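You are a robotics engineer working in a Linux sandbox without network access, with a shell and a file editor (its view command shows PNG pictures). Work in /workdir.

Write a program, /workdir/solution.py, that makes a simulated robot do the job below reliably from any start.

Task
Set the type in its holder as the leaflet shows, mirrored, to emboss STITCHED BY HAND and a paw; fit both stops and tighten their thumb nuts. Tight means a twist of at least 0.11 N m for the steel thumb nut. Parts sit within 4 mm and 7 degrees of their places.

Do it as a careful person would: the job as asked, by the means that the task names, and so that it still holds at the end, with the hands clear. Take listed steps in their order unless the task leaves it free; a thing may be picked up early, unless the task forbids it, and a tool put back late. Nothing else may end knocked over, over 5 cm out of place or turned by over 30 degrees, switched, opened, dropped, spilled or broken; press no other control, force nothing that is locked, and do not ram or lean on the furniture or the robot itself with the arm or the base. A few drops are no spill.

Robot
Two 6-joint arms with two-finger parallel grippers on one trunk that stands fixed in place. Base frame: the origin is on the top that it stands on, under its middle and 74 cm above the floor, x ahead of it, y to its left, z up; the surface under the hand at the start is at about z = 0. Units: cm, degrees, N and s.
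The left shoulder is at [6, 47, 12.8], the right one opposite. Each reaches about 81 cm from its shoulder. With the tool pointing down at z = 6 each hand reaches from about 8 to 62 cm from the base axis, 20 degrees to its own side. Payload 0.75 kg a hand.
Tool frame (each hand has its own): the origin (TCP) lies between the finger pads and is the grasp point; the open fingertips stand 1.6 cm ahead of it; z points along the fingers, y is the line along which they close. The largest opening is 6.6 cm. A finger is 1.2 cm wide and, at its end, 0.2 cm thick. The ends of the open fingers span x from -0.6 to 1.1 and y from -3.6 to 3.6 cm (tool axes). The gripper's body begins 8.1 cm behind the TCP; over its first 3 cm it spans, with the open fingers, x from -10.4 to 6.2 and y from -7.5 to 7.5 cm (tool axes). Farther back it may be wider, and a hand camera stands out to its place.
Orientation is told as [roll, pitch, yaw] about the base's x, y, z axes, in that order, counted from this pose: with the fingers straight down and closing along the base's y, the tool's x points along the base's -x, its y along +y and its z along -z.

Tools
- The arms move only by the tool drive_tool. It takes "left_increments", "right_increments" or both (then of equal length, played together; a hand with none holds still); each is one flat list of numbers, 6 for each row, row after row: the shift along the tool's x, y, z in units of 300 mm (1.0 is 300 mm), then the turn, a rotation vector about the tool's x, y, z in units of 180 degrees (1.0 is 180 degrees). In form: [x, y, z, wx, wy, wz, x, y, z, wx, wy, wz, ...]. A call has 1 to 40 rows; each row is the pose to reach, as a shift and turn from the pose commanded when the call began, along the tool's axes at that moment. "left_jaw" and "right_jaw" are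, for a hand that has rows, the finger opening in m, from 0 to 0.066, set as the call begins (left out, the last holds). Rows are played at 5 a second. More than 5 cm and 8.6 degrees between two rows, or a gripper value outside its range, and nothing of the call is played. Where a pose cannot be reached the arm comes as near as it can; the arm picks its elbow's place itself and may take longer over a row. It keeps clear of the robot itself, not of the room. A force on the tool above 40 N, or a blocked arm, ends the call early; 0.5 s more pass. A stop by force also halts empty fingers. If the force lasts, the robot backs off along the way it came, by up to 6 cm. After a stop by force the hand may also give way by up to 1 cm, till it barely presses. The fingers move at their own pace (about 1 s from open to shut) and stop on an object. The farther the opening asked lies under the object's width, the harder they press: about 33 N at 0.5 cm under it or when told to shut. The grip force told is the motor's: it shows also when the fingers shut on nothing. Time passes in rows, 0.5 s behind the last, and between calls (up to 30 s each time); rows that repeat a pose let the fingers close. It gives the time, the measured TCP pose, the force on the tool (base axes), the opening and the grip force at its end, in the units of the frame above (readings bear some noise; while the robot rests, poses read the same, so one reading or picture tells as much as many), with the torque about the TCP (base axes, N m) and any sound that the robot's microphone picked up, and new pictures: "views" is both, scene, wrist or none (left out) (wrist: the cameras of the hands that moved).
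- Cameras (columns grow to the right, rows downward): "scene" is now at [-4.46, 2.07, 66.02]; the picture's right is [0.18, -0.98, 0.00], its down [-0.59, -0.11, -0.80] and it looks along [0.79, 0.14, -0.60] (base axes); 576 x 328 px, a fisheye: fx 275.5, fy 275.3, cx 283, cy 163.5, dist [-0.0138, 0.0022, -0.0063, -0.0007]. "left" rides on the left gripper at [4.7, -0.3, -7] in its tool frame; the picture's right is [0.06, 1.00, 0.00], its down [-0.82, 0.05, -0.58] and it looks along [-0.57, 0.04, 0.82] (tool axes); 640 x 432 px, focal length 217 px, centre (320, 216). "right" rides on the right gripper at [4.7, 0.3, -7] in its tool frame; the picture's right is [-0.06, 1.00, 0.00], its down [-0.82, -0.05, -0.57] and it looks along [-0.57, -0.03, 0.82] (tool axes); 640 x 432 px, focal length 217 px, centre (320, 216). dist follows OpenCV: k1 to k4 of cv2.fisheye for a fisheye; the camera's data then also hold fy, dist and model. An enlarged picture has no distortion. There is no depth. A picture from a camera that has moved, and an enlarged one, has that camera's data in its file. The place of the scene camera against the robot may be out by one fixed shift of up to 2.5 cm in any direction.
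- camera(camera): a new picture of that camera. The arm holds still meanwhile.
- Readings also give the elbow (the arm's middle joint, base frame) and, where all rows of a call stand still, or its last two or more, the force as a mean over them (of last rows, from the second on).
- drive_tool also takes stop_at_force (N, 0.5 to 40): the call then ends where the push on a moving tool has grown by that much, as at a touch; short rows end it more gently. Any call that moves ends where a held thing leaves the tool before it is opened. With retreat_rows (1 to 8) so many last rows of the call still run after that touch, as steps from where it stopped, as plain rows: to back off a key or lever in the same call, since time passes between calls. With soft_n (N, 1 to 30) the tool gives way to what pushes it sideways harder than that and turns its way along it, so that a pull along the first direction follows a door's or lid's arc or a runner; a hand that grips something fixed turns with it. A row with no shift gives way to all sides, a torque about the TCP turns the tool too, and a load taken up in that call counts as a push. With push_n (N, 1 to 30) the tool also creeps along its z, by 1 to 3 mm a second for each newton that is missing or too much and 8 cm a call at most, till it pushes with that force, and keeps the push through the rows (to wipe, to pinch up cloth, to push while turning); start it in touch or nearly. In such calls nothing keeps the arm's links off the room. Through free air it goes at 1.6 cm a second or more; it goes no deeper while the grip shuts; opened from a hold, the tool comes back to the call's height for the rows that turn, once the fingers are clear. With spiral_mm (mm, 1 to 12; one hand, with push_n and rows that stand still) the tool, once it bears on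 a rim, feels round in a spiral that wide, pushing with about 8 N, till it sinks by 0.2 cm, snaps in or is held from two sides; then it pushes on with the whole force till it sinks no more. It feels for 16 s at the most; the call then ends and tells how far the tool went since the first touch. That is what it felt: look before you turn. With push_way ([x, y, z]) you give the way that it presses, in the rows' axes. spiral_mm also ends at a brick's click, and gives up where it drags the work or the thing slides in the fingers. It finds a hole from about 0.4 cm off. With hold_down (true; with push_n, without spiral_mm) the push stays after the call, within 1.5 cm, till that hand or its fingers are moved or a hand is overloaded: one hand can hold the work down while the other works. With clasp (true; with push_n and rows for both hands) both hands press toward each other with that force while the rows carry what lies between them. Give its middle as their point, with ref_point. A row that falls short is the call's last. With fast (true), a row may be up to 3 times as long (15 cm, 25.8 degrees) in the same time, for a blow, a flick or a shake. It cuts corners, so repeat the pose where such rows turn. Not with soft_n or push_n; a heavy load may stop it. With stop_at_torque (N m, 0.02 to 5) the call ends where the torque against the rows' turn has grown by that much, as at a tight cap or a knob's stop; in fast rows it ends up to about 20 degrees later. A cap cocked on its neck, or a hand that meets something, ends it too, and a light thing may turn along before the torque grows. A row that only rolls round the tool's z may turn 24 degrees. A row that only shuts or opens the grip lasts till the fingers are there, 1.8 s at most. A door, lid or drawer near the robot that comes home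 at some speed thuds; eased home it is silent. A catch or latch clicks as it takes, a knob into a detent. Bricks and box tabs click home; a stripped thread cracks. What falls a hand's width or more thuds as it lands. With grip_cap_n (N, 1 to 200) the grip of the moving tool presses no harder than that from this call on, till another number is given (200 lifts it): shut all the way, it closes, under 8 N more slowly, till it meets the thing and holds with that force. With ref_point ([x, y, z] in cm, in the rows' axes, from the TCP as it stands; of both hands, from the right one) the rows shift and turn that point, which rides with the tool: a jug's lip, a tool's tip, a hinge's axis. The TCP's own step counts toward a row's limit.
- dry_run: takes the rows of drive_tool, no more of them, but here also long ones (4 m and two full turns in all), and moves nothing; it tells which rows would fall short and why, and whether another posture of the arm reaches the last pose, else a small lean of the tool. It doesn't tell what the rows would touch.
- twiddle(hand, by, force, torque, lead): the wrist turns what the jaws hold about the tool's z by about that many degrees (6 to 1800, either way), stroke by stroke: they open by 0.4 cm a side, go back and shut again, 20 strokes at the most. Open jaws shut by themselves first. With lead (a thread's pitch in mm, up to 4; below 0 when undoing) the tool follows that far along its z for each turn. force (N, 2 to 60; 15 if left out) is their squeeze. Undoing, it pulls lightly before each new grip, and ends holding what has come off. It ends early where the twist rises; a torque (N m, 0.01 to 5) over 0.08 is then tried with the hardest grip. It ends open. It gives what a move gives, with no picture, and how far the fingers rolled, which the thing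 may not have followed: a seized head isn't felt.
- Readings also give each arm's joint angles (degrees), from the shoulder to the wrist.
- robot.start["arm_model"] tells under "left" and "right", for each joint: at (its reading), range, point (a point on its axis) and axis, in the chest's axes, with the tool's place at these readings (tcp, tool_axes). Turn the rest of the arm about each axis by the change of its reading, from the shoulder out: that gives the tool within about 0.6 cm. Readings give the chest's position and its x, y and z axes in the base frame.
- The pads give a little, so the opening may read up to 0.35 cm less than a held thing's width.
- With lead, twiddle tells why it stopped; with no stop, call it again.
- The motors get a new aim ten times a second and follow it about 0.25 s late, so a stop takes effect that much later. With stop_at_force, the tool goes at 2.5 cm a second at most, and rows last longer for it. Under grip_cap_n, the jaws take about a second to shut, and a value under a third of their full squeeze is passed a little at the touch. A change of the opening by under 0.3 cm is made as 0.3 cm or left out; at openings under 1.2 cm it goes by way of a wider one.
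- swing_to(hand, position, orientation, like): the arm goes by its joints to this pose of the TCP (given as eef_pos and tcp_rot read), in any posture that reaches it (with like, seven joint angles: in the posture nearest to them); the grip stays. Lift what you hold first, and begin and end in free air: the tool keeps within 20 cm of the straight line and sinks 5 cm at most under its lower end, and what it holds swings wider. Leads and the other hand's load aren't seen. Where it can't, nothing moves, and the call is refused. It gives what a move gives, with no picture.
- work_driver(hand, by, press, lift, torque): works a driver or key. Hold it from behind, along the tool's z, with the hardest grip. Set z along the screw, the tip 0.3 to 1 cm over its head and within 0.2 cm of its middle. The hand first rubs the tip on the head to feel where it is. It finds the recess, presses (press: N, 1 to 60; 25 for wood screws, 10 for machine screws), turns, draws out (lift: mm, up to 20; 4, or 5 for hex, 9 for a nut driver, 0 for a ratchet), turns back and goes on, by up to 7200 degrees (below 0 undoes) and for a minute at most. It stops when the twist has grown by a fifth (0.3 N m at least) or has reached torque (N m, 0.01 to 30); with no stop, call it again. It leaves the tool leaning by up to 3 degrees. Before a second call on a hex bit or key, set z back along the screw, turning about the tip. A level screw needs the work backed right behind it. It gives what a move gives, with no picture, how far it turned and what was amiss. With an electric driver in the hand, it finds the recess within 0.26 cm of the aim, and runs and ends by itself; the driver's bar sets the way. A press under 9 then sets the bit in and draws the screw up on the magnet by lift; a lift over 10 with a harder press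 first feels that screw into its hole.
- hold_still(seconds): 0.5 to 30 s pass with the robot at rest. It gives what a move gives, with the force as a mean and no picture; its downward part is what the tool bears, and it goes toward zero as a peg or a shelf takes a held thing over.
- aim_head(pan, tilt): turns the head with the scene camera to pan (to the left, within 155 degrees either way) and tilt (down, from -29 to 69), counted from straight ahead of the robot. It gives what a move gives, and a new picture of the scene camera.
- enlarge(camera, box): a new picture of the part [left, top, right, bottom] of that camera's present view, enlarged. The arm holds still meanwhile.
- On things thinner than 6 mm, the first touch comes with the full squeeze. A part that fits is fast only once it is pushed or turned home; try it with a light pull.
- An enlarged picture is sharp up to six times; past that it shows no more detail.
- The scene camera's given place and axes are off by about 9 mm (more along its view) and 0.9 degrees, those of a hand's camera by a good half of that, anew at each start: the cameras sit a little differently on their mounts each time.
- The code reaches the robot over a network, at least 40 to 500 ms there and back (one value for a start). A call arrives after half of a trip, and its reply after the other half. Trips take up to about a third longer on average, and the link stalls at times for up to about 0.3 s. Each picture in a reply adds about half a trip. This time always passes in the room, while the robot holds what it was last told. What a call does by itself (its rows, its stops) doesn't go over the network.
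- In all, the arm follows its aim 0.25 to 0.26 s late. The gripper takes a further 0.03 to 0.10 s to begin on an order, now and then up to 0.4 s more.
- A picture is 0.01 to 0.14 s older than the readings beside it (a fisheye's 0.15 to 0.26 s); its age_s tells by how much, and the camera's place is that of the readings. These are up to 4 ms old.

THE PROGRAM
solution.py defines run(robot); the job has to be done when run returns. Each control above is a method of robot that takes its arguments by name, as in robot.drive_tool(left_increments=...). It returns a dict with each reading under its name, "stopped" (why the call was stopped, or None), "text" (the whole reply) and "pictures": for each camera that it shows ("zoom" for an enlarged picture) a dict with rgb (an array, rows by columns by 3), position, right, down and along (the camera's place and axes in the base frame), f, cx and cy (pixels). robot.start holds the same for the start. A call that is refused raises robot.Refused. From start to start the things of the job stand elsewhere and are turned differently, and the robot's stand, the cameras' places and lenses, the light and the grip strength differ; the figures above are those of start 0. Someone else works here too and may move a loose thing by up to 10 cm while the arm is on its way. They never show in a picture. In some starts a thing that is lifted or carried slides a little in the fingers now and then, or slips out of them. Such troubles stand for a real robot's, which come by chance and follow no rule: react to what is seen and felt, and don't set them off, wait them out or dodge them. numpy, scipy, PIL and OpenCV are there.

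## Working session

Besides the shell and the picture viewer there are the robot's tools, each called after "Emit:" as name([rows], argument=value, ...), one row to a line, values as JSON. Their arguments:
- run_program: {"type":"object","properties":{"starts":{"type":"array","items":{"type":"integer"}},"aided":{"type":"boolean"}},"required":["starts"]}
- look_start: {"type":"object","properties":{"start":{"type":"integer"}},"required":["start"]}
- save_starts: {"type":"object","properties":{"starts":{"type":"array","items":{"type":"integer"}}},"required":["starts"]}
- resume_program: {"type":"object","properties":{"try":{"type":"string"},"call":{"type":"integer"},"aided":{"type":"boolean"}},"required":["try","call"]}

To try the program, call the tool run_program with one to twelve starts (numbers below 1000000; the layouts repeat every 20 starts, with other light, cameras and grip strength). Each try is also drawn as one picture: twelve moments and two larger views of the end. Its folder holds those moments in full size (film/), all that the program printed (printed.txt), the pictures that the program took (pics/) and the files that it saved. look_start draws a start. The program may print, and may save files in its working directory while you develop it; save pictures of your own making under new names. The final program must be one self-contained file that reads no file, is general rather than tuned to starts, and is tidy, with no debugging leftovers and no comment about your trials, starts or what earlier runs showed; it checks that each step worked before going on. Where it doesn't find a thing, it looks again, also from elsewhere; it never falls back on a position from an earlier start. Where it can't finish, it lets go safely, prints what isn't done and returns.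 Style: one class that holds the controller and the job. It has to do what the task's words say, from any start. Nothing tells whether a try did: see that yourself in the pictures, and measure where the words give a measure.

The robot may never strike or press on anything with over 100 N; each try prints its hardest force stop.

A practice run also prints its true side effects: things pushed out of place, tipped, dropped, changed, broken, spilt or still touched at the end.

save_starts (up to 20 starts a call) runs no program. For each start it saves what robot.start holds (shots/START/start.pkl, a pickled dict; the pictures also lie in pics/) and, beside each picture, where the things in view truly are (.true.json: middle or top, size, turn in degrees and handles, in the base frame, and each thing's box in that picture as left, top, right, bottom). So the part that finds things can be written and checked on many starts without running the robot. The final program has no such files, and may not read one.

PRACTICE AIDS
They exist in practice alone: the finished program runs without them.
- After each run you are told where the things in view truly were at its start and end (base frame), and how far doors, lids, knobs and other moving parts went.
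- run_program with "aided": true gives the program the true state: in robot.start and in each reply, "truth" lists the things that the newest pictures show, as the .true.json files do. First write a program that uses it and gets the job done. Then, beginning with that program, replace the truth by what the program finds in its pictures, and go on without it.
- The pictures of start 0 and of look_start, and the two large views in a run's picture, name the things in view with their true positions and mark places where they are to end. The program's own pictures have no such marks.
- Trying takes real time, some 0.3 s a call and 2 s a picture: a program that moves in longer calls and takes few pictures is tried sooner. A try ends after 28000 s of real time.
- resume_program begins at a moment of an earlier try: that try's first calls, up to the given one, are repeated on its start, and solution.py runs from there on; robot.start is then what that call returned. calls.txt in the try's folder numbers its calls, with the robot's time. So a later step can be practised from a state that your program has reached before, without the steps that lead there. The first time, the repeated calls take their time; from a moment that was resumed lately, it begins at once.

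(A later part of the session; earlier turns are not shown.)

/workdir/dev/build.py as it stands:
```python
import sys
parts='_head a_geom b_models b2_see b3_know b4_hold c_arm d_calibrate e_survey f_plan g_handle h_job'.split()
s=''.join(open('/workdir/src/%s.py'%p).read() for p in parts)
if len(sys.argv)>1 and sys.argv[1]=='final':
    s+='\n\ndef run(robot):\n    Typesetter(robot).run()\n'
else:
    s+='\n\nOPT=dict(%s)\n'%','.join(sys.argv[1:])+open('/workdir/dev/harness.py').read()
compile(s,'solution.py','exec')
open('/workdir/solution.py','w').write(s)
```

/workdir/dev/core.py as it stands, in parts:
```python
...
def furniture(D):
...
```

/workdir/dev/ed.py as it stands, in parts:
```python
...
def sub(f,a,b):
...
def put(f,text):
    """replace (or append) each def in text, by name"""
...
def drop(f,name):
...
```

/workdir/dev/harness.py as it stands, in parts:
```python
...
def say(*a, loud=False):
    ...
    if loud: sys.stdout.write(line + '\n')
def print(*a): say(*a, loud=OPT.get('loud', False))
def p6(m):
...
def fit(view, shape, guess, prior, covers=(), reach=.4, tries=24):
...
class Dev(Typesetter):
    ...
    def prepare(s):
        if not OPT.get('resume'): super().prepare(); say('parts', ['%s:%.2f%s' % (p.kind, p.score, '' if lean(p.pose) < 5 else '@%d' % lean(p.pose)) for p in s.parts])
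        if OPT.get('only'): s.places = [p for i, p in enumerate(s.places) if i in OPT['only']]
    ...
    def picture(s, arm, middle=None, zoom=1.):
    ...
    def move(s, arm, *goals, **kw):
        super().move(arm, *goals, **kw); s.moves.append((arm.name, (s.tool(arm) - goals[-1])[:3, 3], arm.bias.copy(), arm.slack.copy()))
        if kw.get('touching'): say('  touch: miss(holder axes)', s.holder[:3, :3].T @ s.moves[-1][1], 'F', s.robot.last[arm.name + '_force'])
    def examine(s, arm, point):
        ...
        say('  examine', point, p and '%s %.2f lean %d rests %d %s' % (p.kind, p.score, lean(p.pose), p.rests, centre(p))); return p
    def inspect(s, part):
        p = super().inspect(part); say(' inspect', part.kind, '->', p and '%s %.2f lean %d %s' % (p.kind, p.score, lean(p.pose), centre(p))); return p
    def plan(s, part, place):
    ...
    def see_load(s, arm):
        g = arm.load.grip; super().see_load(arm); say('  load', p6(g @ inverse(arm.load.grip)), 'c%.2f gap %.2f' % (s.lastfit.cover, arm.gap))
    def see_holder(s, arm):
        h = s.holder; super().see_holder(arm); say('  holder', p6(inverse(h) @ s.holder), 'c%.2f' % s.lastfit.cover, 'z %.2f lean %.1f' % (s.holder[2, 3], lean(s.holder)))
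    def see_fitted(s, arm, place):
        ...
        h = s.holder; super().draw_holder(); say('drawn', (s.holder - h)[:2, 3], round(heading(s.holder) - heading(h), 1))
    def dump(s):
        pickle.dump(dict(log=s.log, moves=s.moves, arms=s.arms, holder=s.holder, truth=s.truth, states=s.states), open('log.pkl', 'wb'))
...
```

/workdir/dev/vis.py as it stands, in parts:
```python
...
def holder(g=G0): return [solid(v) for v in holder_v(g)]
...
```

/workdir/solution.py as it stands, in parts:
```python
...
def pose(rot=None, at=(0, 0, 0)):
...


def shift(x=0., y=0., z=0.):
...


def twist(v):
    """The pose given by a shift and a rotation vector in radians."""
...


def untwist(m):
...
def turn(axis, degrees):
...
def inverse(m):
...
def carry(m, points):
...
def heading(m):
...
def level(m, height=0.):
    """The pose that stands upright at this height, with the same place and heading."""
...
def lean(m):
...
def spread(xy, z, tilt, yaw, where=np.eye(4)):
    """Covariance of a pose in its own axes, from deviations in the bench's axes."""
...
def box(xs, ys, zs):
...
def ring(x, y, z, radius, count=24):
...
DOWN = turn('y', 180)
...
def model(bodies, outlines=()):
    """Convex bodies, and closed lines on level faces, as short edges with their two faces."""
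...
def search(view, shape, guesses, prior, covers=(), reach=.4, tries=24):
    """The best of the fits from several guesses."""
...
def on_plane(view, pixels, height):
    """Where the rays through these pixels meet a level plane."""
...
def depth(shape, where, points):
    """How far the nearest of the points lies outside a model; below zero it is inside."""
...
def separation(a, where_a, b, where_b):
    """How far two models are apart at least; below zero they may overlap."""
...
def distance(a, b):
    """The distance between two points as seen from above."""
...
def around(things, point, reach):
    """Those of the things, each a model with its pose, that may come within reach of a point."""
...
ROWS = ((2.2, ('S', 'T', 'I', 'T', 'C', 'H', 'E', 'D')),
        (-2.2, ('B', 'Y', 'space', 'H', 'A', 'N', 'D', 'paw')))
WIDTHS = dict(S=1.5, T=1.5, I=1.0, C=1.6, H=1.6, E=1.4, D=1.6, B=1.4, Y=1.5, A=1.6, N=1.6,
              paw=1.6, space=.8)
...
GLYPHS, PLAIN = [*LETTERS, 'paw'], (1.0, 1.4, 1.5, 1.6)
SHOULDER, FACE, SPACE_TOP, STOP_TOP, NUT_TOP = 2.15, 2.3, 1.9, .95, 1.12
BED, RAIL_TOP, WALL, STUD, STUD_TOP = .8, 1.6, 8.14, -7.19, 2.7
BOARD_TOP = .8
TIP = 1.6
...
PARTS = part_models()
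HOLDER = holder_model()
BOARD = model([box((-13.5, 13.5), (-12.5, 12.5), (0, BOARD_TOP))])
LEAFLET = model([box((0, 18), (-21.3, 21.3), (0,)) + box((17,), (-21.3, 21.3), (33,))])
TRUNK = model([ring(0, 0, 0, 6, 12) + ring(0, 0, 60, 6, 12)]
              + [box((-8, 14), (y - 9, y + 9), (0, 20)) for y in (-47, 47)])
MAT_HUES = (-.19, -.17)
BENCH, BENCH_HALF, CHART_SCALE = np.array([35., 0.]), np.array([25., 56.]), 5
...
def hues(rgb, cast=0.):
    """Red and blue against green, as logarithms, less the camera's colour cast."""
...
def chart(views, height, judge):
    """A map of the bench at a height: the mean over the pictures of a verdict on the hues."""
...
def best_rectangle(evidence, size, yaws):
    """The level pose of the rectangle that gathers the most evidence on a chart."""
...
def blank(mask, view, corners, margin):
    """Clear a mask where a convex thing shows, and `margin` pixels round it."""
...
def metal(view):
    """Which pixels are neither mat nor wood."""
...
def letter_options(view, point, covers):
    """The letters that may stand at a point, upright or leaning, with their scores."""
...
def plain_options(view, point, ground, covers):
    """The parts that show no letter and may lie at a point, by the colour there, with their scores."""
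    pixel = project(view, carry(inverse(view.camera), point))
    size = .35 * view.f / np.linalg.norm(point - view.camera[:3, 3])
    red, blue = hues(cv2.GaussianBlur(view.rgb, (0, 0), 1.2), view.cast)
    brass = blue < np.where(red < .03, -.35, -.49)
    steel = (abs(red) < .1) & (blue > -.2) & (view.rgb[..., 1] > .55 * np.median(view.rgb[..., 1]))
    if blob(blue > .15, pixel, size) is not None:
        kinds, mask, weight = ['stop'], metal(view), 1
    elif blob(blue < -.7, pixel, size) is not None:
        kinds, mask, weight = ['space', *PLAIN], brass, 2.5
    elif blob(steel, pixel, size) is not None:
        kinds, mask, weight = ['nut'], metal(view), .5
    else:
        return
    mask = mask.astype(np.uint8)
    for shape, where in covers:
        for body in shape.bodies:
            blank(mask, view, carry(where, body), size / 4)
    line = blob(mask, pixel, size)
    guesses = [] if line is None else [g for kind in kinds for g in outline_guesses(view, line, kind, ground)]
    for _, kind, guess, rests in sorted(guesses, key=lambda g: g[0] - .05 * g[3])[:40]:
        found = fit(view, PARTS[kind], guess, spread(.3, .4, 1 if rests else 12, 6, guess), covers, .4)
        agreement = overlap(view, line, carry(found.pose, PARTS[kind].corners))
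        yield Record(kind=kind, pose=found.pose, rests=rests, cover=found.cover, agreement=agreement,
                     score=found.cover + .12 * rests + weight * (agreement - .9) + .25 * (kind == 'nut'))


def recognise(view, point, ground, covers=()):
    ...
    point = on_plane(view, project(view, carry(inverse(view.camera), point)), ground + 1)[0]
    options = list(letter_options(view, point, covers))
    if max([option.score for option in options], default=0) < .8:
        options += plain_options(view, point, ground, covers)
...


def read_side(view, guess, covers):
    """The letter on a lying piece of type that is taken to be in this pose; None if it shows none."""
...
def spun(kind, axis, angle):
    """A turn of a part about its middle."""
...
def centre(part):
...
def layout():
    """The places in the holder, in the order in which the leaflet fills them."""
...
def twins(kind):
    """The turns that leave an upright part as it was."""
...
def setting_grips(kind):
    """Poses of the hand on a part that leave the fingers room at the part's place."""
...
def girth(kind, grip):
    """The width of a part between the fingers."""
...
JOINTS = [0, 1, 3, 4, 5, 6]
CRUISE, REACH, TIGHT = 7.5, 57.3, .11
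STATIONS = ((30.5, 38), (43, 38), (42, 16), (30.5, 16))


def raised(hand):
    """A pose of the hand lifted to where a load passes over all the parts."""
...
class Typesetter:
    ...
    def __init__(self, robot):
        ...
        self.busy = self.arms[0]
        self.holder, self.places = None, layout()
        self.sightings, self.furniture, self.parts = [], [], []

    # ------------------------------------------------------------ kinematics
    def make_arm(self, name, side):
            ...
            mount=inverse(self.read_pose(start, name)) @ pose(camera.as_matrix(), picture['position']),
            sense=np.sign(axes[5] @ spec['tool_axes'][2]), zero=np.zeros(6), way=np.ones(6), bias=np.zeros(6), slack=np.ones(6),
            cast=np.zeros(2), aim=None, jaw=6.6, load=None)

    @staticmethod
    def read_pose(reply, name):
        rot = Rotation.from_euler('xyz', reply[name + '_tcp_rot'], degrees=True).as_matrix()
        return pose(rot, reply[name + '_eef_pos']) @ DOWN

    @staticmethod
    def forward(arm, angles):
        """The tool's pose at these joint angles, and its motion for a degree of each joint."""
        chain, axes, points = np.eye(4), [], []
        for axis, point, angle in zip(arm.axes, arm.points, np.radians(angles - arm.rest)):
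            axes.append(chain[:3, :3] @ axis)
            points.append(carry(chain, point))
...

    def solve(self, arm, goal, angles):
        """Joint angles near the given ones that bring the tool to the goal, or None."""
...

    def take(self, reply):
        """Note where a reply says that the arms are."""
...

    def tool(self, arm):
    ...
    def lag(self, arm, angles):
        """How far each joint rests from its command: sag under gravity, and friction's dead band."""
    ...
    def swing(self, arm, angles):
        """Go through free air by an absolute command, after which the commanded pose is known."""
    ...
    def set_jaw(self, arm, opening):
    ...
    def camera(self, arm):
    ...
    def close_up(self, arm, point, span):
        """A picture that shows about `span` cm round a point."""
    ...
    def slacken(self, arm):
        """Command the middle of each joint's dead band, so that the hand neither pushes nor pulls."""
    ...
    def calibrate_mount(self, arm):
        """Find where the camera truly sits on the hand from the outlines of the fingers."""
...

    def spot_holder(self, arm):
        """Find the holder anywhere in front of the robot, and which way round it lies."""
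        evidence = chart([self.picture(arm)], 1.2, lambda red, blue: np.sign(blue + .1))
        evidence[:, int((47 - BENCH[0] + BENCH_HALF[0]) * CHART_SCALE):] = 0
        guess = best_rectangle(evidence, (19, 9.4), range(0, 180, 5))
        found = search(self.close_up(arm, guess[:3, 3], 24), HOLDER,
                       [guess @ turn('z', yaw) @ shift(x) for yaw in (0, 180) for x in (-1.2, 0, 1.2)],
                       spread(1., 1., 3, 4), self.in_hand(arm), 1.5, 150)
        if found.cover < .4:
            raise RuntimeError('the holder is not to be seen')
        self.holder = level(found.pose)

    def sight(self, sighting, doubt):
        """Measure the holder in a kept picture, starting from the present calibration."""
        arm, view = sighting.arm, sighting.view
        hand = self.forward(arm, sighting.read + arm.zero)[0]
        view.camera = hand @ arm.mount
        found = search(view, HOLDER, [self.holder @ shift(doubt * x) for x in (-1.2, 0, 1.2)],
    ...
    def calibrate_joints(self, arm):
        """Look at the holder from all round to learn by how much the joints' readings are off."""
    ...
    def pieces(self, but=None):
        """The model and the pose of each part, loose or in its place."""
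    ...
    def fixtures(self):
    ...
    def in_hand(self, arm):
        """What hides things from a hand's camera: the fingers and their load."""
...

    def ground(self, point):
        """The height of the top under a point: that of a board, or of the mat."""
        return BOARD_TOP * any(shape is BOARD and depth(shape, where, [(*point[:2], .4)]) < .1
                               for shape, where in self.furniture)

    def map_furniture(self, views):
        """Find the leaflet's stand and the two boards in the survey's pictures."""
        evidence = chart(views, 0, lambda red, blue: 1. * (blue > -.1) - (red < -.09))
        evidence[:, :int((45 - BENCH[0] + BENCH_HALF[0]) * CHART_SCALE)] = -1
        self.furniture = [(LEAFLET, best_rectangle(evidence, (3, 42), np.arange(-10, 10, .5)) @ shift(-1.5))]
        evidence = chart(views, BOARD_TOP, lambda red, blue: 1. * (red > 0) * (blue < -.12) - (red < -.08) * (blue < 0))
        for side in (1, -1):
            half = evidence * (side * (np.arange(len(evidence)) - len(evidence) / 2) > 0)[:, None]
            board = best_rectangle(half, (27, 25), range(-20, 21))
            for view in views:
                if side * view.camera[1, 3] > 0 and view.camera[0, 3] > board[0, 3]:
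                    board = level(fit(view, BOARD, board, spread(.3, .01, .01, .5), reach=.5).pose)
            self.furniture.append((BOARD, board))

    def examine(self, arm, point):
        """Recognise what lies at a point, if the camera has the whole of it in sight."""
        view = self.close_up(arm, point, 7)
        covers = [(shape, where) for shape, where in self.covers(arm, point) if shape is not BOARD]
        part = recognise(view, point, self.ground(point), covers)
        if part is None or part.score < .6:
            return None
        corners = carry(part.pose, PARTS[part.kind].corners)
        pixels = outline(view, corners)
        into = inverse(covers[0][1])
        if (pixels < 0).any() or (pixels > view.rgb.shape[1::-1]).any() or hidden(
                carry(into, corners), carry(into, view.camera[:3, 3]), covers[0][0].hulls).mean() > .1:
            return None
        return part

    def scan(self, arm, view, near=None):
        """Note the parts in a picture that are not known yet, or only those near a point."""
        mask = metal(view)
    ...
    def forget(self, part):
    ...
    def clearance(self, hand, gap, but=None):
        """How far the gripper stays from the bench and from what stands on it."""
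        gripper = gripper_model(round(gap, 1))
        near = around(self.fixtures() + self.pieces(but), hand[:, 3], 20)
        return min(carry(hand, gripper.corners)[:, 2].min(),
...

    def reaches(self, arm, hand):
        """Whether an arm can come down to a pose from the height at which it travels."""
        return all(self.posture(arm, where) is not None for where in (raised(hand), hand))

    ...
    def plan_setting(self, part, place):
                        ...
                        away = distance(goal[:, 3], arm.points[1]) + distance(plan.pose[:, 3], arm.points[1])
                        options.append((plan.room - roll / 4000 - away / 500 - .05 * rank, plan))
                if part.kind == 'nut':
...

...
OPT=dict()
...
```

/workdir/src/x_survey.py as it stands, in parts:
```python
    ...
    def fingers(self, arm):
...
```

View /workdir/tmp/a.png

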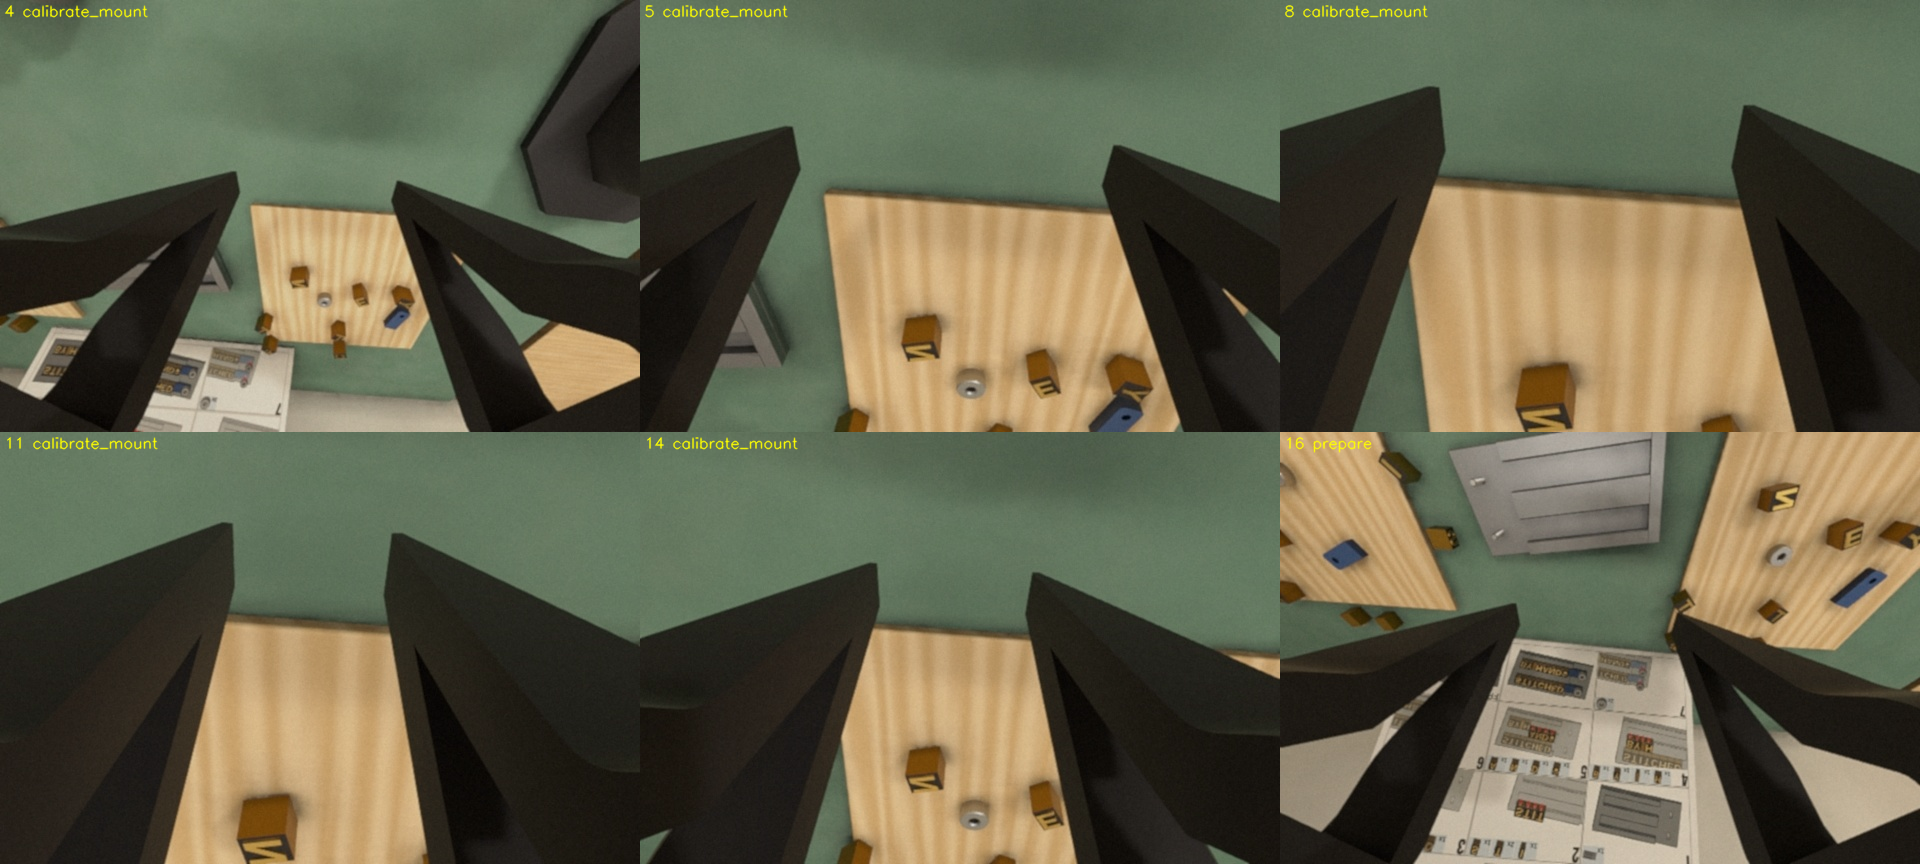

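```bash
cd /workdir; cp -r src src_bak4; rm src/x_*.py; cd dev; cat > e1.py <<'E'
from ed import *
# ---- models
sub('b_models',"""TRUNK = model([ring(0, 0, 0, 6, 12) + ring(0, 0, 60, 6, 12)]
              + [box((-8, 14), (y - 9, y + 9), (0, 20)) for y in (-47, 47)])""",
"""TRUNK = model([ring(0, 0, 0, 6, 12) + ring(0, 0, 60, 6, 12)]
              + [ring(6, y, 0, 11, 8) + box((-8, 14), (y - 9, y + 9), (0, 20)) for y in (-47, 47)])""")
put('b2_see','''
def strike_out(mask, view, things, margin):
    """Clear a mask where known things show, but for what is brass or blue on the grey holder."""
    blue = hues(view.rgb, view.cast)[1]
    for shape, where in things:
        spared = mask & ((blue < -.6) | (blue > .12)) if shape is HOLDER else 0
        for body in shape.bodies:
            blank(mask, view, carry(where, body), margin)
        mask |= spared
''')
sub('b3_know',"""    for shape, where in covers:
        for body in shape.bodies:
            blank(mask, view, carry(where, body), size / 4)
""","""    strike_out(mask, view, covers, size / 4)
""")
sub('b3_know',"""    options = list(letter_options(view, point, covers))
""","""    known = [carry(where, shape.middle) for shape, where in covers]
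    options = [option for option in letter_options(view, point, covers)
               if all(distance(centre(option), other) > .6 for other in known)]
""")
put('b3_know','''
def find_foot(view, part, covers):
    """Turn the space's pose so that its bevelled foot is where the picture shows it."""
    turns = [part.pose @ spun(part.kind, 'x', angle) for angle in range(0, 360, 90)]
    fits = [fit(view, PARTS[part.kind], where, spread(.15, .2, 2, 2, where), covers, .25) for where in turns]
    part.pose = max(fits, key=lambda found: found.cover).pose
''')
# ---- arm
sub('c_arm',"""CRUISE, REACH, TIGHT = 7.5, 57.3, .11
STATIONS = ((30.5, 38), (43, 38), (42, 16), (30.5, 16))
""","""CRUISE, WRIST, STRETCH, TIGHT = 7.5, 20, 60.45, .11
STATIONS = ((30.5, 38), (43, 38), (42, 16), (30.5, 16))
FURTHER_STATIONS = ((17, 10), (19, 28), (32, 47), (45, 45), (45, 27), (33, 27), (39, 6), (28, 6))
""")
sub('c_arm',"""        self.sightings, self.furniture, self.parts = [], [], []
""","""        self.sightings, self.furniture, self.parts, self.leads = [], [], [], []
        self.random = np.random.default_rng(0)
""")
sub('c_arm',"""            sense=np.sign(axes[5] @ spec['tool_axes'][2]), zero=np.zeros(6), way=np.ones(6), bias=np.zeros(6), slack=np.ones(6),
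            cast=np.zeros(2), aim=None, jaw=6.6, load=None)""","""            sense=np.sign(axes[5] @ spec['tool_axes'][2]),
            zero=np.zeros(6), way=np.ones(6), bias=np.zeros(6), slack=np.ones(6),
            cast=np.zeros(2), aim=None, jaw=6.6, load=None)""")
put('c_arm','''
    def posture(self, arm, goal, margin=0.):
        """The elbow-up joint angles for a pose, or None; a margin of 1 keeps well inside the arm's range."""
        wrist = carry(goal, (0, 0, -WRIST)) - arm.points[1]
        if not 14 + margin < np.linalg.norm(wrist) < STRETCH - .6 * margin:
            return None
        waist = -arm.side * np.degrees(np.arctan2(wrist[1], wrist[0]))
        roll = waist + arm.side * heading(goal @ DOWN)
        angles = self.solve(arm, goal, np.array([waist, 10, 90, 0, 80, roll]))
        if angles is None:
            return None
        angles[5] = (angles[5] - arm.zero[5] + 180) % 360 - 180 + arm.zero[5]
        room = np.minimum(angles - arm.zero - arm.limits[0], arm.limits[1] - angles + arm.zero)
        return angles if min(*room, angles[4] - 7) > 1 + 7 * margin else None

    def regain(self, arm):
        """Rise from wherever a stop has left the hand, and command it absolutely again."""
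        for _ in range(3):
            try:
                self.move(arm, self.above(arm, shift(z=.5) @ self.tool(arm)), pace=2, touching=True)
                break
            except RuntimeError:
                continue
        self.swing(arm, arm.read + arm.zero - self.lag(arm, arm.read + arm.zero))

    def overlook(self, arm, point, height, yaw=0., back=0.):
        """A reachable tool pose whose camera sees the point from this height, clear of the fingers."""
        inward = (arm.points[1] - point) * [1, 1, 0]
        inward /= np.linalg.norm(inward)
        for extra, aside in product((*range(0, 30, 3), -5, -10), (0, 60, -60)):
            eye = point + [0, 0, height] + (back + extra) * inward
            hand = turn('z', yaw + aside) @ DOWN
            ray, want = hand[:3, :3] @ [-.17, 0, .985], (point - eye) / np.linalg.norm(point - eye)
            hand = twist(np.r_[0, 0, 0, np.cross(ray, want)]) @ hand
            hand[:3, 3] = eye - hand[:3, :3] @ arm.mount[:3, 3]
            if self.posture(arm, hand, .5) is not None and self.clearance(hand, 6.6) > 1:
                return hand
        raise RuntimeError('there is no way to look at %s' % np.round(point))
''')
sub('c_arm',"""    def take(self, reply):""",'''    @staticmethod
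    def above(arm, hand):
        """The raised pose of a hand, drawn in as far as the arm's length needs."""
        wrist = carry(raised(hand), (0, 0, -WRIST)) - arm.points[1]
        share = np.sqrt(max((STRETCH - .1) ** 2 - wrist[2] ** 2, 0)) / np.hypot(*wrist[:2])
        return shift(*wrist[:2] * min(share - 1, 0)) @ raised(hand)

    def nearer_arm(self, point):
        return min(self.arms, key=lambda arm: distance(arm.points[1], point))

    def take(self, reply):''')
drop('c_arm','settle')
sub('f_plan',"self.posture(arm, where) is not None for where","self.posture(arm, where, 1) is not None for where")
sub('f_plan',"options.append((plan.room - roll / 4000 - away / 500 - .05 * rank, plan))",
"""merit = plan.room - roll / 4000 - away / 500 - .05 * rank
                        options.append((merit + self.random.normal(0, .015), plan))""")
# ---- survey
put('e_survey','''
    def ground(self, point):
        """The height of the top under a point: that of a board or the holder's bed, or of the mat."""
        return BOARD_TOP * any(shape in (BOARD, HOLDER) and depth(shape, where, [(*point[:2], .4)]) < .1
                               for shape, where in self.fixtures())

    def scan(self, arm, view, near=(30, 0), reach=80):
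        """Note the parts in a picture that are not known yet; return the points where something else lies."""
        mask, scale, leads = metal(view), view.f / view.camera[2, 3], []
        doubtful = [part.pose for part in self.parts if part.score < .8]
        strike_out(mask, view, [(shape, where) for shape, where in self.fixtures()[1:] + self.pieces()
                                if shape is not BOARD and not any(where is other for other in doubtful)]
                   + self.in_hand(arm), .4 * scale)
        mask = cv2.morphologyEx(mask, cv2.MORPH_OPEN, np.ones((int(.2 * scale) + 1,) * 2))
        for _ in range(30):
            density = cv2.GaussianBlur(mask.astype(np.float32), (0, 0), .5 * scale)
            _, most, _, pixel = cv2.minMaxLoc(density)
            if most < .25:
                break
            cv2.circle(mask, pixel, int(scale), 0, -1)
            point = on_plane(view, pixel, 1.4)[0]
            if not (2 < point[0] < 60 and abs(point[1]) < 58 and distance(point, near) < reach):
                continue
            part = self.examine(arm, point) if depth(TRUNK, np.eye(4), [point]) > 0 else False
            if part:
                blank(mask, view, carry(part.pose, PARTS[part.kind].corners), .4 * scale)
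                rivals = [other for other in self.parts if distance(centre(other), centre(part)) < 1.2]
                self.note(max(rivals + [part], key=lambda one: one.score))
            elif part is None and all(distance(point, other) > 2 for other in leads):
                leads.append(point)
        return leads

    def note(self, part):
        """Keep a part in mind, instead of whatever was thought to lie there."""
        self.parts = [other for other in self.parts if distance(centre(other), centre(part)) >= 1.2] + [part]
''')
sub('e_survey',"shape in (BOARD, HOLDER) and","(shape is BOARD or shape is HOLDER) and")
E
python e1.py
cat > ../src/g_handle.py <<'E'

    # ------------------------------------------------------------ going and looking

    def park(self, arm):
        goal = shift(26, 38 * arm.side, 22) @ DOWN
        if distance(self.tool(arm)[:, 3], goal[:, 3]) > 3 or self.tool(arm)[2, 3] < 18:
            self.travel(arm, goal)

    def travel(self, arm, goal, jaw=None):
        """Go to a pose at a safe height, turning clear of the leaflet, the trunk and the other arm."""
        if arm is not self.busy:
            self.park(self.busy)
            self.busy = arm
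        high = [self.above(arm, self.tool(arm)), self.above(arm, goal)]
        inner = [shift(np.clip(end[0, 3], 19, 41) - end[0, 3]) @ end for end in high]
        if np.linalg.norm(untwist(inverse(high[0]) @ high[1])[3:]) < .3:
            inner = []
        path = [self.tool(arm)]
        for step in [high[0], *inner, high[1]]:
            new = all(abs(step - end).max() > .2 for end in (path[-1], goal))
            if new and (step is high[0] or self.posture(arm, step) is not None):
                path.append(step)
        self.move(arm, *path[1:], goal, jaw=jaw)

    def visit(self, point, height):
        """Bring the nearer arm's camera over a point, each time from a slightly different side."""
        arm = self.nearer_arm(point)
        self.travel(arm, self.overlook(arm, point, height, self.random.uniform(-20, 20), 2), 6.6)
        return arm

    def look_round(self, point):
        """Search the surroundings of a point for parts that have fallen or been moved."""
        point = np.r_[point[:2], 1]
        arm = self.visit(point, 27)
        self.leads += self.scan(arm, self.close_up(arm, point, 32), point, 16)

    def inspect(self, point, known=None):
        """Look at a point and its neighbours from near by; return the part that lies there, or None."""
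        arm = self.visit(point, 15)
        self.forget(known)
        part = self.examine(arm, point)
        if part is None and known is not None:
            found = self.refit(arm, known, known.pose)
            known.pose = found.pose
            part = known if found.cover > .6 else None
        if part is not None:
            self.note(part)
        self.scan(arm, self.close_up(arm, point, 22), point, 7)
        if part is not None and part.kind == 'space':
            find_foot(self.close_up(arm, centre(part), 4), part, self.covers(arm, centre(part)))
        elif part is not None and part.kind in PLAIN:
            if known is not None and known.kind in GLYPHS:
                turns = [part.pose @ spun(part.kind, 'x', angle) for angle in range(0, 360, 90)]
                part.pose = max(turns, key=lambda where: where[:3, 2] @ known.pose[:3, 2])
            self.find_face(arm, part)
        return part

    def refit(self, arm, part, guess):
        """Measure anew the pose of a loose part that is known to within some mm."""
        return fit(self.close_up(arm, centre(part), 6), PARTS[part.kind], guess,
                   spread(.3, .2, 1 if part.rests else 4, 4, guess), self.covers(arm, centre(part)), .6, 60)

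    def find_face(self, arm, part):
        """Look at a lying piece of type from its sides until its letter shows."""
        turns = [part.pose @ spun(part.kind, 'x', angle) for angle in (0, 180, 90, 270)]
        turns = [where for where in turns if lean(where) > 35]
        unseen = []
        for where in sorted(turns, key=lambda where: lean(where) > 125):
            yaw = np.degrees(np.arctan2(-where[1, 2], -where[0, 2]))
            hands = [shift(*centre(part)[:2], CRUISE) @ turn('z', yaw + aside) @ shift(-8) @ DOWN
                     for aside in (0, 20, -20)]
            hands = [hand for hand in hands if self.reaches(arm, hand) and self.clearance(hand, 6.6) > 1]
            if lean(where) > 125 or not hands:
                unseen.append(where)
                continue
            self.travel(arm, hands[0])
            letter = read_side(self.close_up(arm, centre(part), 6), where, self.covers(arm, centre(part)))
            if letter is not None:
                part.kind, part.pose, part.score = letter.kind, letter.pose, letter.score
                return
        part.pose = unseen[0] if unseen else part.pose

    def see_load(self, arm):
        """Measure how the load sits in the fingers."""
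        hand, load = self.tool(arm), arm.load
        shape, guess = PARTS[load.kind], hand @ inverse(load.grip)
        if not self.holds(arm):
            raise RuntimeError('the %s has slipped out of the fingers' % load.kind)
        view = self.close_up(arm, carry(guess, shape.middle), shape.size.max() + 2)
        lever = np.kron(np.eye(2), load.grip[:3, :3])
        lever[:3, 3:] = np.cross(carry(load.grip, (.25, 0, TIP)), load.grip[:3, :3].T).T
        for doubt in (1, 3):
            prior = lever @ np.diag([.2 * doubt, .05, .2 * doubt, .02, .06 * doubt, .01]) ** 2 @ lever.T
            found = fit(view, shape, guess, prior, self.in_hand(arm)[:1], .35 * doubt, 40 * doubt)
            if found.cover > .5:
                load.grip = inverse(found.pose) @ hand
                return
        raise RuntimeError('the %s is not to be seen in the fingers' % load.kind)

    def see_holder(self, arm):
        """Measure where the holder is for this arm in its present posture."""
        covers = self.in_hand(arm) + around(self.pieces(), self.holder[:, 3], 12)
        found = fit(self.picture(arm), HOLDER, level(self.holder), spread(.25, .25, .8, 1), covers, .5, 60)
        if found.cover < .4:
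            raise RuntimeError('the holder is not where it was')
        self.holder = found.pose

    def see_fitted(self, arm, place):
        """Measure how a part sits in the holder: its offset from its place, or None if it is not seen."""
        self.see_holder(arm)
        shape, guess, prior = PARTS[place.kind], place.pose, spread(.2, .1, 1.5, 2)
        if place.kind == 'nut':
            guess, prior = shift(z=(place.found - guess)[2, 3]) @ guess, spread(.04, .3, 1, 1)
        point = carry(self.holder @ guess, shape.middle)
        found = fit(self.close_up(arm, point, shape.size.max() + 3), shape, self.holder @ guess, prior,
                    self.covers(arm, point), .5, 60)
        if found.cover < .45:
            return None
        place.found = inverse(self.holder) @ found.pose
        return inverse(place.pose) @ place.found

    # ------------------------------------------------------------ handling

    @staticmethod
    def holds(arm):
        return arm.load is not None and arm.gap > girth(arm.load.kind, arm.load.grip) - .55

    def fetch(self, part, plan):
        """Take a part, aiming anew from just above it, and see how it sits in the fingers."""
        arm = plan.arm
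        self.travel(arm, shift(z=3.2) @ plan.pose @ plan.grip, max(plan.opening, 4.2))
        found = self.refit(arm, part, plan.pose)
        self.forget(part)
        if found.cover < .45:
            raise RuntimeError('the %s is not where it was' % part.kind)
        hand = (level(found.pose, found.pose[2, 3]) if lean(plan.pose) < 4 else found.pose) @ plan.grip
        self.move(arm, shift(z=2.4) @ hand, jaw=plan.opening)
        self.move(arm, hand, pace=1.2)
        if np.linalg.norm((self.tool(arm) - hand)[:3, 3]) > .15:
            self.move(arm, hand, touching=(self.tool(arm) - hand)[2, 3] > .5)
        if (self.tool(arm) - hand)[2, 3] > .5:
            raise RuntimeError('the fingers do not get down round the %s' % part.kind)
        self.set_jaw(arm, 0)
        if not -.55 < arm.gap - girth(part.kind, plan.grip) < .3:
            raise RuntimeError('the fingers did not close on the %s' % part.kind)
        arm.load = Record(kind=part.kind, grip=plan.grip, origin=hand)
        self.move(arm, self.above(arm, hand), pace=2.5)
        self.see_load(arm)

    def let_go(self, arm):
        """Open the fingers a little and rise; return the pose in which the load was left."""
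        hand = self.tool(arm)
        load, arm.load = arm.load, None
        self.set_jaw(arm, arm.gap + .9)
        self.move(arm, self.above(arm, hand), pace=2)
        return hand @ inverse(load.grip)

    def set_aside(self, arm, goal):
        """Set the load down on the bench."""
        kind = arm.load.kind
        self.travel(arm, shift(z=2.5) @ goal @ arm.load.grip)
        self.see_load(arm)
        self.move(arm, shift(z=.8) @ goal @ arm.load.grip, pace=1.5)
        self.move(arm, goal @ arm.load.grip, pace=.5, touching=True)
        self.note(Record(kind=kind, pose=self.let_go(arm), rests=True, score=1.))

    def put_back(self, arm):
        """Return the load to where it was taken."""
        origin = arm.load.origin
        self.travel(arm, shift(z=1.2) @ origin)
        self.move(arm, shift(z=.1) @ origin, pace=.5, touching=True)
        self.let_go(arm)

    def over(self, arm, place, *offset):
        """The pose of the hand that holds the load at this offset from its place."""
        return self.holder @ place.pose @ shift(*offset) @ arm.load.grip

    def gauge(self, arm, place):
        """Measure the load and the holder; return how far the load is from its place."""
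        self.see_load(arm)
        self.see_holder(arm)
        return (inverse(self.holder @ place.pose) @ self.tool(arm) @ inverse(arm.load.grip))[:3, 3]

    def insert(self, arm, place, aside, rim, stages):
        """Line the load up over a rim and lower it in, anew for as long as it catches.

        Each stage is a height to aim for and a height that the load has to get below.
        """
        def sinks(aim, limit):
            self.move(arm, self.over(arm, place, x, y, aim), pace=.35, touching=True)
            return self.gauge(arm, place)[2] < limit

        play = .25 if place.kind in WIDTHS else .06
        for attempt in range(6):
            x, y = self.random.normal((aside, 0), .02 * attempt)
            self.travel(arm, self.over(arm, place, x, y, rim + 2.8))
            for step, height in enumerate((1.8, .5, .5, .5, .5)):
                miss = self.gauge(arm, place) - (x, y, 0)
                if step > 1 and abs(miss[0]) < play and abs(miss[1]) < .06:
                    break
                self.move(arm, self.over(arm, place, x, y, rim + height), pace=1.2)
            if all(sinks(*stage) for stage in stages):
                return
        raise RuntimeError('the %s does not go into its place' % place.kind)

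    def set_type(self, arm, place):
        """Lower a piece of type into its channel and slide it up to its neighbour."""
        self.insert(arm, place, -.45, RAIL_TOP - BED, [(.03, .38)])
        for beyond in (.08, .2, .35, .5):
            self.move(arm, self.over(arm, place, beyond, 0, .03), pace=.2, touching=True)
            if self.gauge(arm, place)[0] > -.12:
                break
        self.leave(arm, place)

    def set_stop(self, arm, place):
        """Thread a stop on its stud."""
        self.insert(arm, place, -.02, STUD_TOP - BED, [(1.35, 1.65), (.03, .4)])
        self.leave(arm, place)

    def leave(self, arm, place):
        """Let go of a part in its place and check that it stays there."""
        self.let_go(arm)
        place.found = place.pose
        if not self.seated(arm, place, .25):
            self.reopen(place)
            raise RuntimeError('the %s does not sit in its place' % place.kind)
        place.found, place.done = place.pose, True

    def seated(self, arm, place, gap):
        """Whether a part is seen in its place, with no more than this gap to its neighbour."""
        offset = self.see_fitted(arm, place)
        return (offset is not None and offset[0, 3] > -gap and abs(offset[:3, 3]).max() < .4
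                and lean(offset) < 6 and (place.kind == 'nut' or abs(heading(offset)) < 6))

    def reopen(self, place):
        """Count a part in the holder as loose again, and those that follow it in its row."""
        for other in self.places:
            x, y = (other.pose - place.pose)[:2, 3]
            if other.found is not None and x <= 0 and y == 0:
                self.parts.append(Record(kind=other.kind, pose=self.holder @ other.found, rests=True, score=1.))
                other.found, other.done = None, False

    def set_nut(self, arm, place):
        """Put a nut on its stud and give it a first turn."""
        grips = [twin @ arm.load.grip for twin in twins('nut')]
        postures = [self.posture(arm, self.holder @ place.pose @ grip, .8) for grip in grips]
        arm.load.grip = grips[np.argmin([np.inf if q is None else arm.sense * q[5] for q in postures])]
        self.insert(arm, place, 0, STUD_TOP - BED - STOP_TOP, [(.5, .85)])
        self.roll(arm, 340, 16)
        if arm.stopped:
            raise RuntimeError(arm.stopped)
        place.found = inverse(self.holder) @ self.let_go(arm)

    def tighten(self, place):
        """Turn a started nut down stroke by stroke, until the wrist reads a twist well over TIGHT."""
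        point = carry(self.holder, place.pose[:3, 3])
        arm = self.nearer_arm(point)
        if arm is not self.busy or distance(self.tool(arm)[:, 3], point) > 1:
            self.travel(arm, raised(shift(*point) @ DOWN), 3.2)
        for _ in range(14):
            self.roll(arm, -340, 23)
            offset = self.see_fitted(arm, place)
            if offset is None:
                raise RuntimeError('the nut is not to be seen on its stud')
            height = max(offset[2, 3], 0)
            hand = (shift(*carry(self.holder @ place.pose, (0, 0, height + .35 + TIP)))
                    @ level(pose(self.tool(arm)[:3, :3]) @ DOWN) @ DOWN)
            self.move(arm, shift(z=1.5) @ hand, hand, pace=1.2, jaw=3.2)
            self.slacken(arm)
            self.set_jaw(arm, 0)
            if not 1.5 < arm.gap < 2.3:
                raise RuntimeError('the fingers did not close on the nut')
            self.roll(arm, 340, 23 if height > .3 else 7, stop_at_torque=.15)
            halted = arm.stopped
            for _ in range(10 if halted or arm.twist > .15 else 0):
                if arm.twist < 2.5 * TIGHT and arm.gap > 1.5:
                    self.roll(arm, 2, 1)
            place.done = arm.twist >= 2 * TIGHT and height < .3
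            self.play(arm, [arm.aim], 3.2)
            if place.done or halted:
                self.regain(arm)
            if place.done:
                return
        raise RuntimeError('the nut does not get tight')

    def workable(self, holder, spare):
        """Whether the arms reach all open places with this much to spare, and have room to turn the nuts."""
        def within(place):
            wrists = [carry(raised(holder @ place.pose @ grip), (0, 0, -WRIST))
                      for grip in setting_grips(place.kind)[:1]]
            return min(np.linalg.norm(wrist - arm.points[1]) for wrist in wrists for arm in self.arms)

        sweep = np.vstack([carry(holder, ring(STUD, y, 13, 11.5)) for y, _ in ROWS])
        return depth(*self.furniture[0], sweep) > 0 and all(
            within(place) < STRETCH - spare for place in self.places if not place.done)

    def draw_holder(self):
        """Draw the holder a little nearer by its middle rail."""
        others = self.furniture + [(PARTS[part.kind], part.pose) for part in self.parts]
        steps = sorted(product(np.arange(-6, 6.1, .5), np.arange(-6, 6.1, .5), (0, 8, -8)),
                       key=lambda step: np.hypot(*step[:2]) + abs(step[2]) / 8)
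        goals = (shift(x, y) @ level(self.holder) @ turn('z', yaw) for x, y, yaw in steps)
        goal = next((goal for goal in goals if self.workable(goal, 1.5) and all(
            separation(HOLDER, goal, *other) > .4 for other in around(others, goal[:, 3], 11))), None)
        grips = [shift(x, 0, BED + .25 + TIP) @ turn('z', yaw) @ DOWN
                 for x in (0, 2, -2, 4, 6, -3.8) for yaw in (0, 180)]
        for grip, arm in product(grips, self.arms) if goal is not None else ():
            if (self.reaches(arm, self.holder @ grip) and self.reaches(arm, goal @ grip)
                    and self.clearance(self.holder @ grip, 3.4) > .1):
                self.travel(arm, raised(self.holder @ grip), 3.6)
                self.see_holder(arm)
                self.move(arm, self.holder @ grip, pace=1.2)
                self.set_jaw(arm, 0)
                self.move(arm, goal @ grip, pace=.4, touching=True)
                self.holder = level(self.tool(arm) @ inverse(grip))
                self.slacken(arm)
                self.set_jaw(arm, 3.4)
                self.move(arm, self.above(arm, self.tool(arm)), pace=2)
                self.spot_holder(arm)
                return
E
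cat > ../src/h_job.py <<'E'

    # ------------------------------------------------------------ the job

    def prepare(self):
        """Calibrate both arms, and find the holder, the furniture and the parts."""
        for arm in self.arms:
            self.swing(arm, self.posture(arm, shift(26, 38 * arm.side, 22) @ DOWN))
        for arm in self.arms:
            self.travel(arm, shift(*self.random.normal((12, 20 * arm.side), .5), 13) @ DOWN)
            self.calibrate_mount(arm)
            self.spot_holder(arm)
            self.map_furniture([self.picture(arm)])
            self.calibrate_joints(arm)
        self.map_furniture([self.picture(arm, (320, 0), 2.3) for arm in self.stations(STATIONS)])
        self.survey(STATIONS)
        self.ready = True

    def stations(self, points):
        """Take each arm in turn to these points on its side of the bench."""
        for arm in sorted(self.arms, key=lambda arm: arm is not self.busy):
            for x, y in points:
                hand = shift(x, y * arm.side, 23) @ DOWN
                if self.posture(arm, hand, .5) is not None:
                    self.travel(arm, hand, 6.6)
                    yield arm

    def survey(self, points):
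        for arm in self.stations(points):
            self.leads += self.scan(arm, self.picture(arm, (320, 0), 2.3))

    def seek(self, place):
        """Look for a missing part: near by at whatever was not made out, then over the whole bench."""
        self.leads = [point for point in self.leads
                      if all(distance(point, centre(part)) > 1.5 or part.score < .8 for part in self.parts)]
        if self.leads:
            self.inspect(self.leads.pop())
            return
        for part in self.parts:
            part.score = min(part.score, .7)
        self.survey(self.random.normal(FURTHER_STATIONS, 1))
        if not any(part.kind == place.kind for part in self.parts):
            self.leads += [centre(part) for part in self.parts if part.score < .8]
            raise RuntimeError('the %s is not in sight' % place.kind)

    def advance(self, place):
        """Do the next thing that brings the right part nearer to a place."""
        if place.found is not None:
            return self.tighten(place)
        into = inverse(self.holder)
        strays = [part for part in self.parts if depth(HOLDER, self.holder, [(*centre(part)[:2], .4)]) < 0]
        fitting = [part for part in self.parts if part.kind == place.kind]
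        unread = [part for part in self.parts if part.kind in PLAIN and place.kind in WIDTHS]
        queue = (sorted(strays, key=lambda part: carry(into, centre(part))[0])
                 + sorted(fitting or unread, key=lambda part: lean(part.pose) / 90 - part.score))
        if not queue:
            return self.seek(place)
        part = self.inspect(centre(queue[0]), queue[0])
        if part is None:
            return self.look_round(centre(queue[0]))
        if not strays and part.kind != place.kind and lean(part.pose) < 45:
            return None
        plan = self.plan(part, place if len(strays) < 2 else self.places[-1])
        self.fetch(part, plan)
        if plan.goal is not None:
            return self.set_aside(plan.arm, plan.goal)
        return {'stop': self.set_stop, 'nut': self.set_nut}.get(place.kind, self.set_type)(plan.arm, place)

    def review(self):
        """Look at the filled places again; return those that are not right even at a second look."""
        wrong = []
        for place in [place for place in self.places if place.found is not None]:
            point, kept = carry(self.holder @ place.pose, PARTS[place.kind].middle), place.found
            for again in range(3):
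                if again or distance(self.camera(self.busy)[:, 3], point) > 6:
                    self.visit(point, 15)
                if self.seated(self.busy, place, .4) or not place.done and place.found is not kept:
                    place.found = place.pose if place.done else place.found
                    break
            else:
                wrong.append(place)
        return wrong

    def free_hand(self):
        """Get the working arm clear, and rid of its load; return the points where a part may now lie."""
        arm = self.busy
        points = [carry(self.tool(arm), (0, 0, TIP))]
        if not self.holds(arm):
            arm.load = None
            self.play(arm, [arm.aim], min(max(arm.gap + 1, 3.2), 6.6))
        self.regain(arm)
        if arm.load:
            points = [carry(arm.load.origin, (0, 0, TIP))]
            self.put_back(arm)
        return points

    def recover(self):
        """After a setback, look again at the holder, at what is in it and at the scene of the trouble."""
        points = self.free_hand()
        self.spot_holder(self.busy)
        for point in points:
            self.look_round(point)
        self.mend()

    def mend(self):
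        """Reopen the places that are not right, as far as no nut holds their row shut."""
        for place in self.review():
            nut = next(other for other in self.places[-2:] if other.pose[1, 3] == place.pose[1, 3])
            if place is nut and not nut.done:
                nut.found = None
            elif nut.found is None and place.found is not None:
                self.reopen(place)

    def work(self):
        """Fill the places in their order, starting over from what is seen after each setback."""
        setbacks, shaken, checked = 0, False, False
        for _ in range(150):
            place = next((place for place in self.places if not place.done), None)
            if place is None or setbacks > 14:
                return
            try:
                if not self.ready:
                    self.prepare()
                elif shaken:
                    self.recover()
                elif place.kind == 'stop' and not checked:
                    self.mend()
                    checked = True
                else:
                    for _ in range(3):
                        if not self.workable(self.holder, .9):
                            self.draw_holder()
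                    self.advance(place)
                shaken = False
            except (RuntimeError, self.robot.Refused) as setback:
                print('Setback:', setback)
                setbacks, shaken = setbacks + 1, True

    def run(self):
        self.work()
        wrong = []
        for step in (self.free_hand, lambda: wrong.extend(self.review()), lambda: self.park(self.busy)):
            try:
                step()
            except (RuntimeError, self.robot.Refused) as setback:
                print('Setback:', setback)
        undone = [place.kind for place in self.places if not place.done or any(place is other for other in wrong)]
        print('Not done: ' + ', '.join(undone) if undone else 'The type is set and both nuts are tight.')
E
cat > e2.py <<'E'
from ed import *
sub('c_arm',"self.holder, self.places = None, layout()","self.holder, self.places, self.ready = None, layout(), False")
put('d_calibrate','''
    def spot_holder(self, arm):
        """Find the holder anywhere in front of the robot, and which way round it lies."""
        x, y = self.random.normal((29, 4 * arm.side), 1)
        self.travel(arm, shift(x, y, 21) @ turn('y', -8) @ DOWN, 6.6)
        evidence = chart([self.picture(arm)], 1.2, lambda red, blue: np.sign(blue + .1))
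        evidence[:, int((47 - BENCH[0] + BENCH_HALF[0]) * CHART_SCALE):] = 0
        guess = best_rectangle(evidence, (19, 9.4), range(0, 180, 5))
        guesses = [guess @ turn('z', yaw) @ shift(x) for yaw in (0, 180) for x in (-1.2, 0, 1.2)]
        if self.ready:
            guesses = [where for where in guesses if where[:3, 0] @ self.holder[:3, 0] > 0] + [self.holder]
        found = search(self.close_up(arm, guess[:3, 3], 24), HOLDER, guesses,
                       spread(1., 1., 3, 4), self.in_hand(arm), 1.5, 150)
        if found.cover < .35:
            raise RuntimeError('the holder is not to be seen')
        self.holder = level(found.pose)
''')
sub('f_plan',"near = around(self.fixtures() + self.pieces(but), hand[:, 3], 20)","near = around(self.fixtures() + self.pieces(but), hand[:, 3], 20)")
# harness
f='dev/harness.py'
sub(f,"""    def inspect(s, part):
        p = super().inspect(part); say(' inspect', part.kind, '->',""","""    def inspect(s, point, known=None):
        p = super().inspect(point, known); say(' inspect', known.kind if known else point, '->',""")
sub(f,"""        if not OPT.get('resume'): super().prepare(); say(""","""        super().prepare(); say(""")
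sub(f,"    def dump(s):","""    def gauge(s, arm, place):
        o = super().gauge(arm, place); say('  gauge', place.kind, o); return o
    def spot_holder(s, arm):
        h = s.holder; super().spot_holder(arm); say('  spot', s.holder[:2, 3], round(heading(s.holder)), '' if h is None else p6(inverse(h) @ s.holder))
    def review(s):
        w = super().review(); say('review wrong', [p.kind for p in w]); return w
    def look_round(s, point):
        super().look_round(point); say(' look_round', point, 'leads', len(s.leads))
    def dump(s):""")
sub(f,"say('  load', p6(g @ inverse(arm.load.grip)), 'c%.2f gap %.2f' % (s.lastfit.cover, arm.gap))","d = p6(g @ inverse(arm.load.grip)); (abs(d[:3]).max() > .12 or abs(d[3:]).max() > 2 or s.lastfit.cover < .6) and say('  load', d, 'c%.2f gap %.2f' % (s.lastfit.cover, arm.gap))")
sub(f,"say('  holder', p6(inverse(h) @ s.holder), 'c%.2f' % s.lastfit.cover, 'z %.2f lean %.1f' % (s.holder[2, 3], lean(s.holder)))","d = p6(inverse(h) @ s.holder); (abs(d[:3]).max() > .2 or abs(d[3:]).max() > 1 or s.lastfit.cover < .5) and say('  holder', d, 'c%.2f' % s.lastfit.cover, 'z %.2f lean %.1f' % (s.holder[2, 3], lean(s.holder)))")
sub(f,"        if kw.get('touching'): say(","        if kw.get('touching') and abs(s.moves[-1][1]).max() > .3: say(")
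sub(f,"def print(*a): say(*a, loud=OPT.get('loud', False))","def print(*a): say(*a, loud=True)")
E
python e2.py; cd ..; python dev/build.py; python -c "
import ast;ast.parse(open('/workdir/solution.py').read())"; python -m pyflakes solution.py 2>&1 | head
```

```text
python3.13: No module named pyflakes
```

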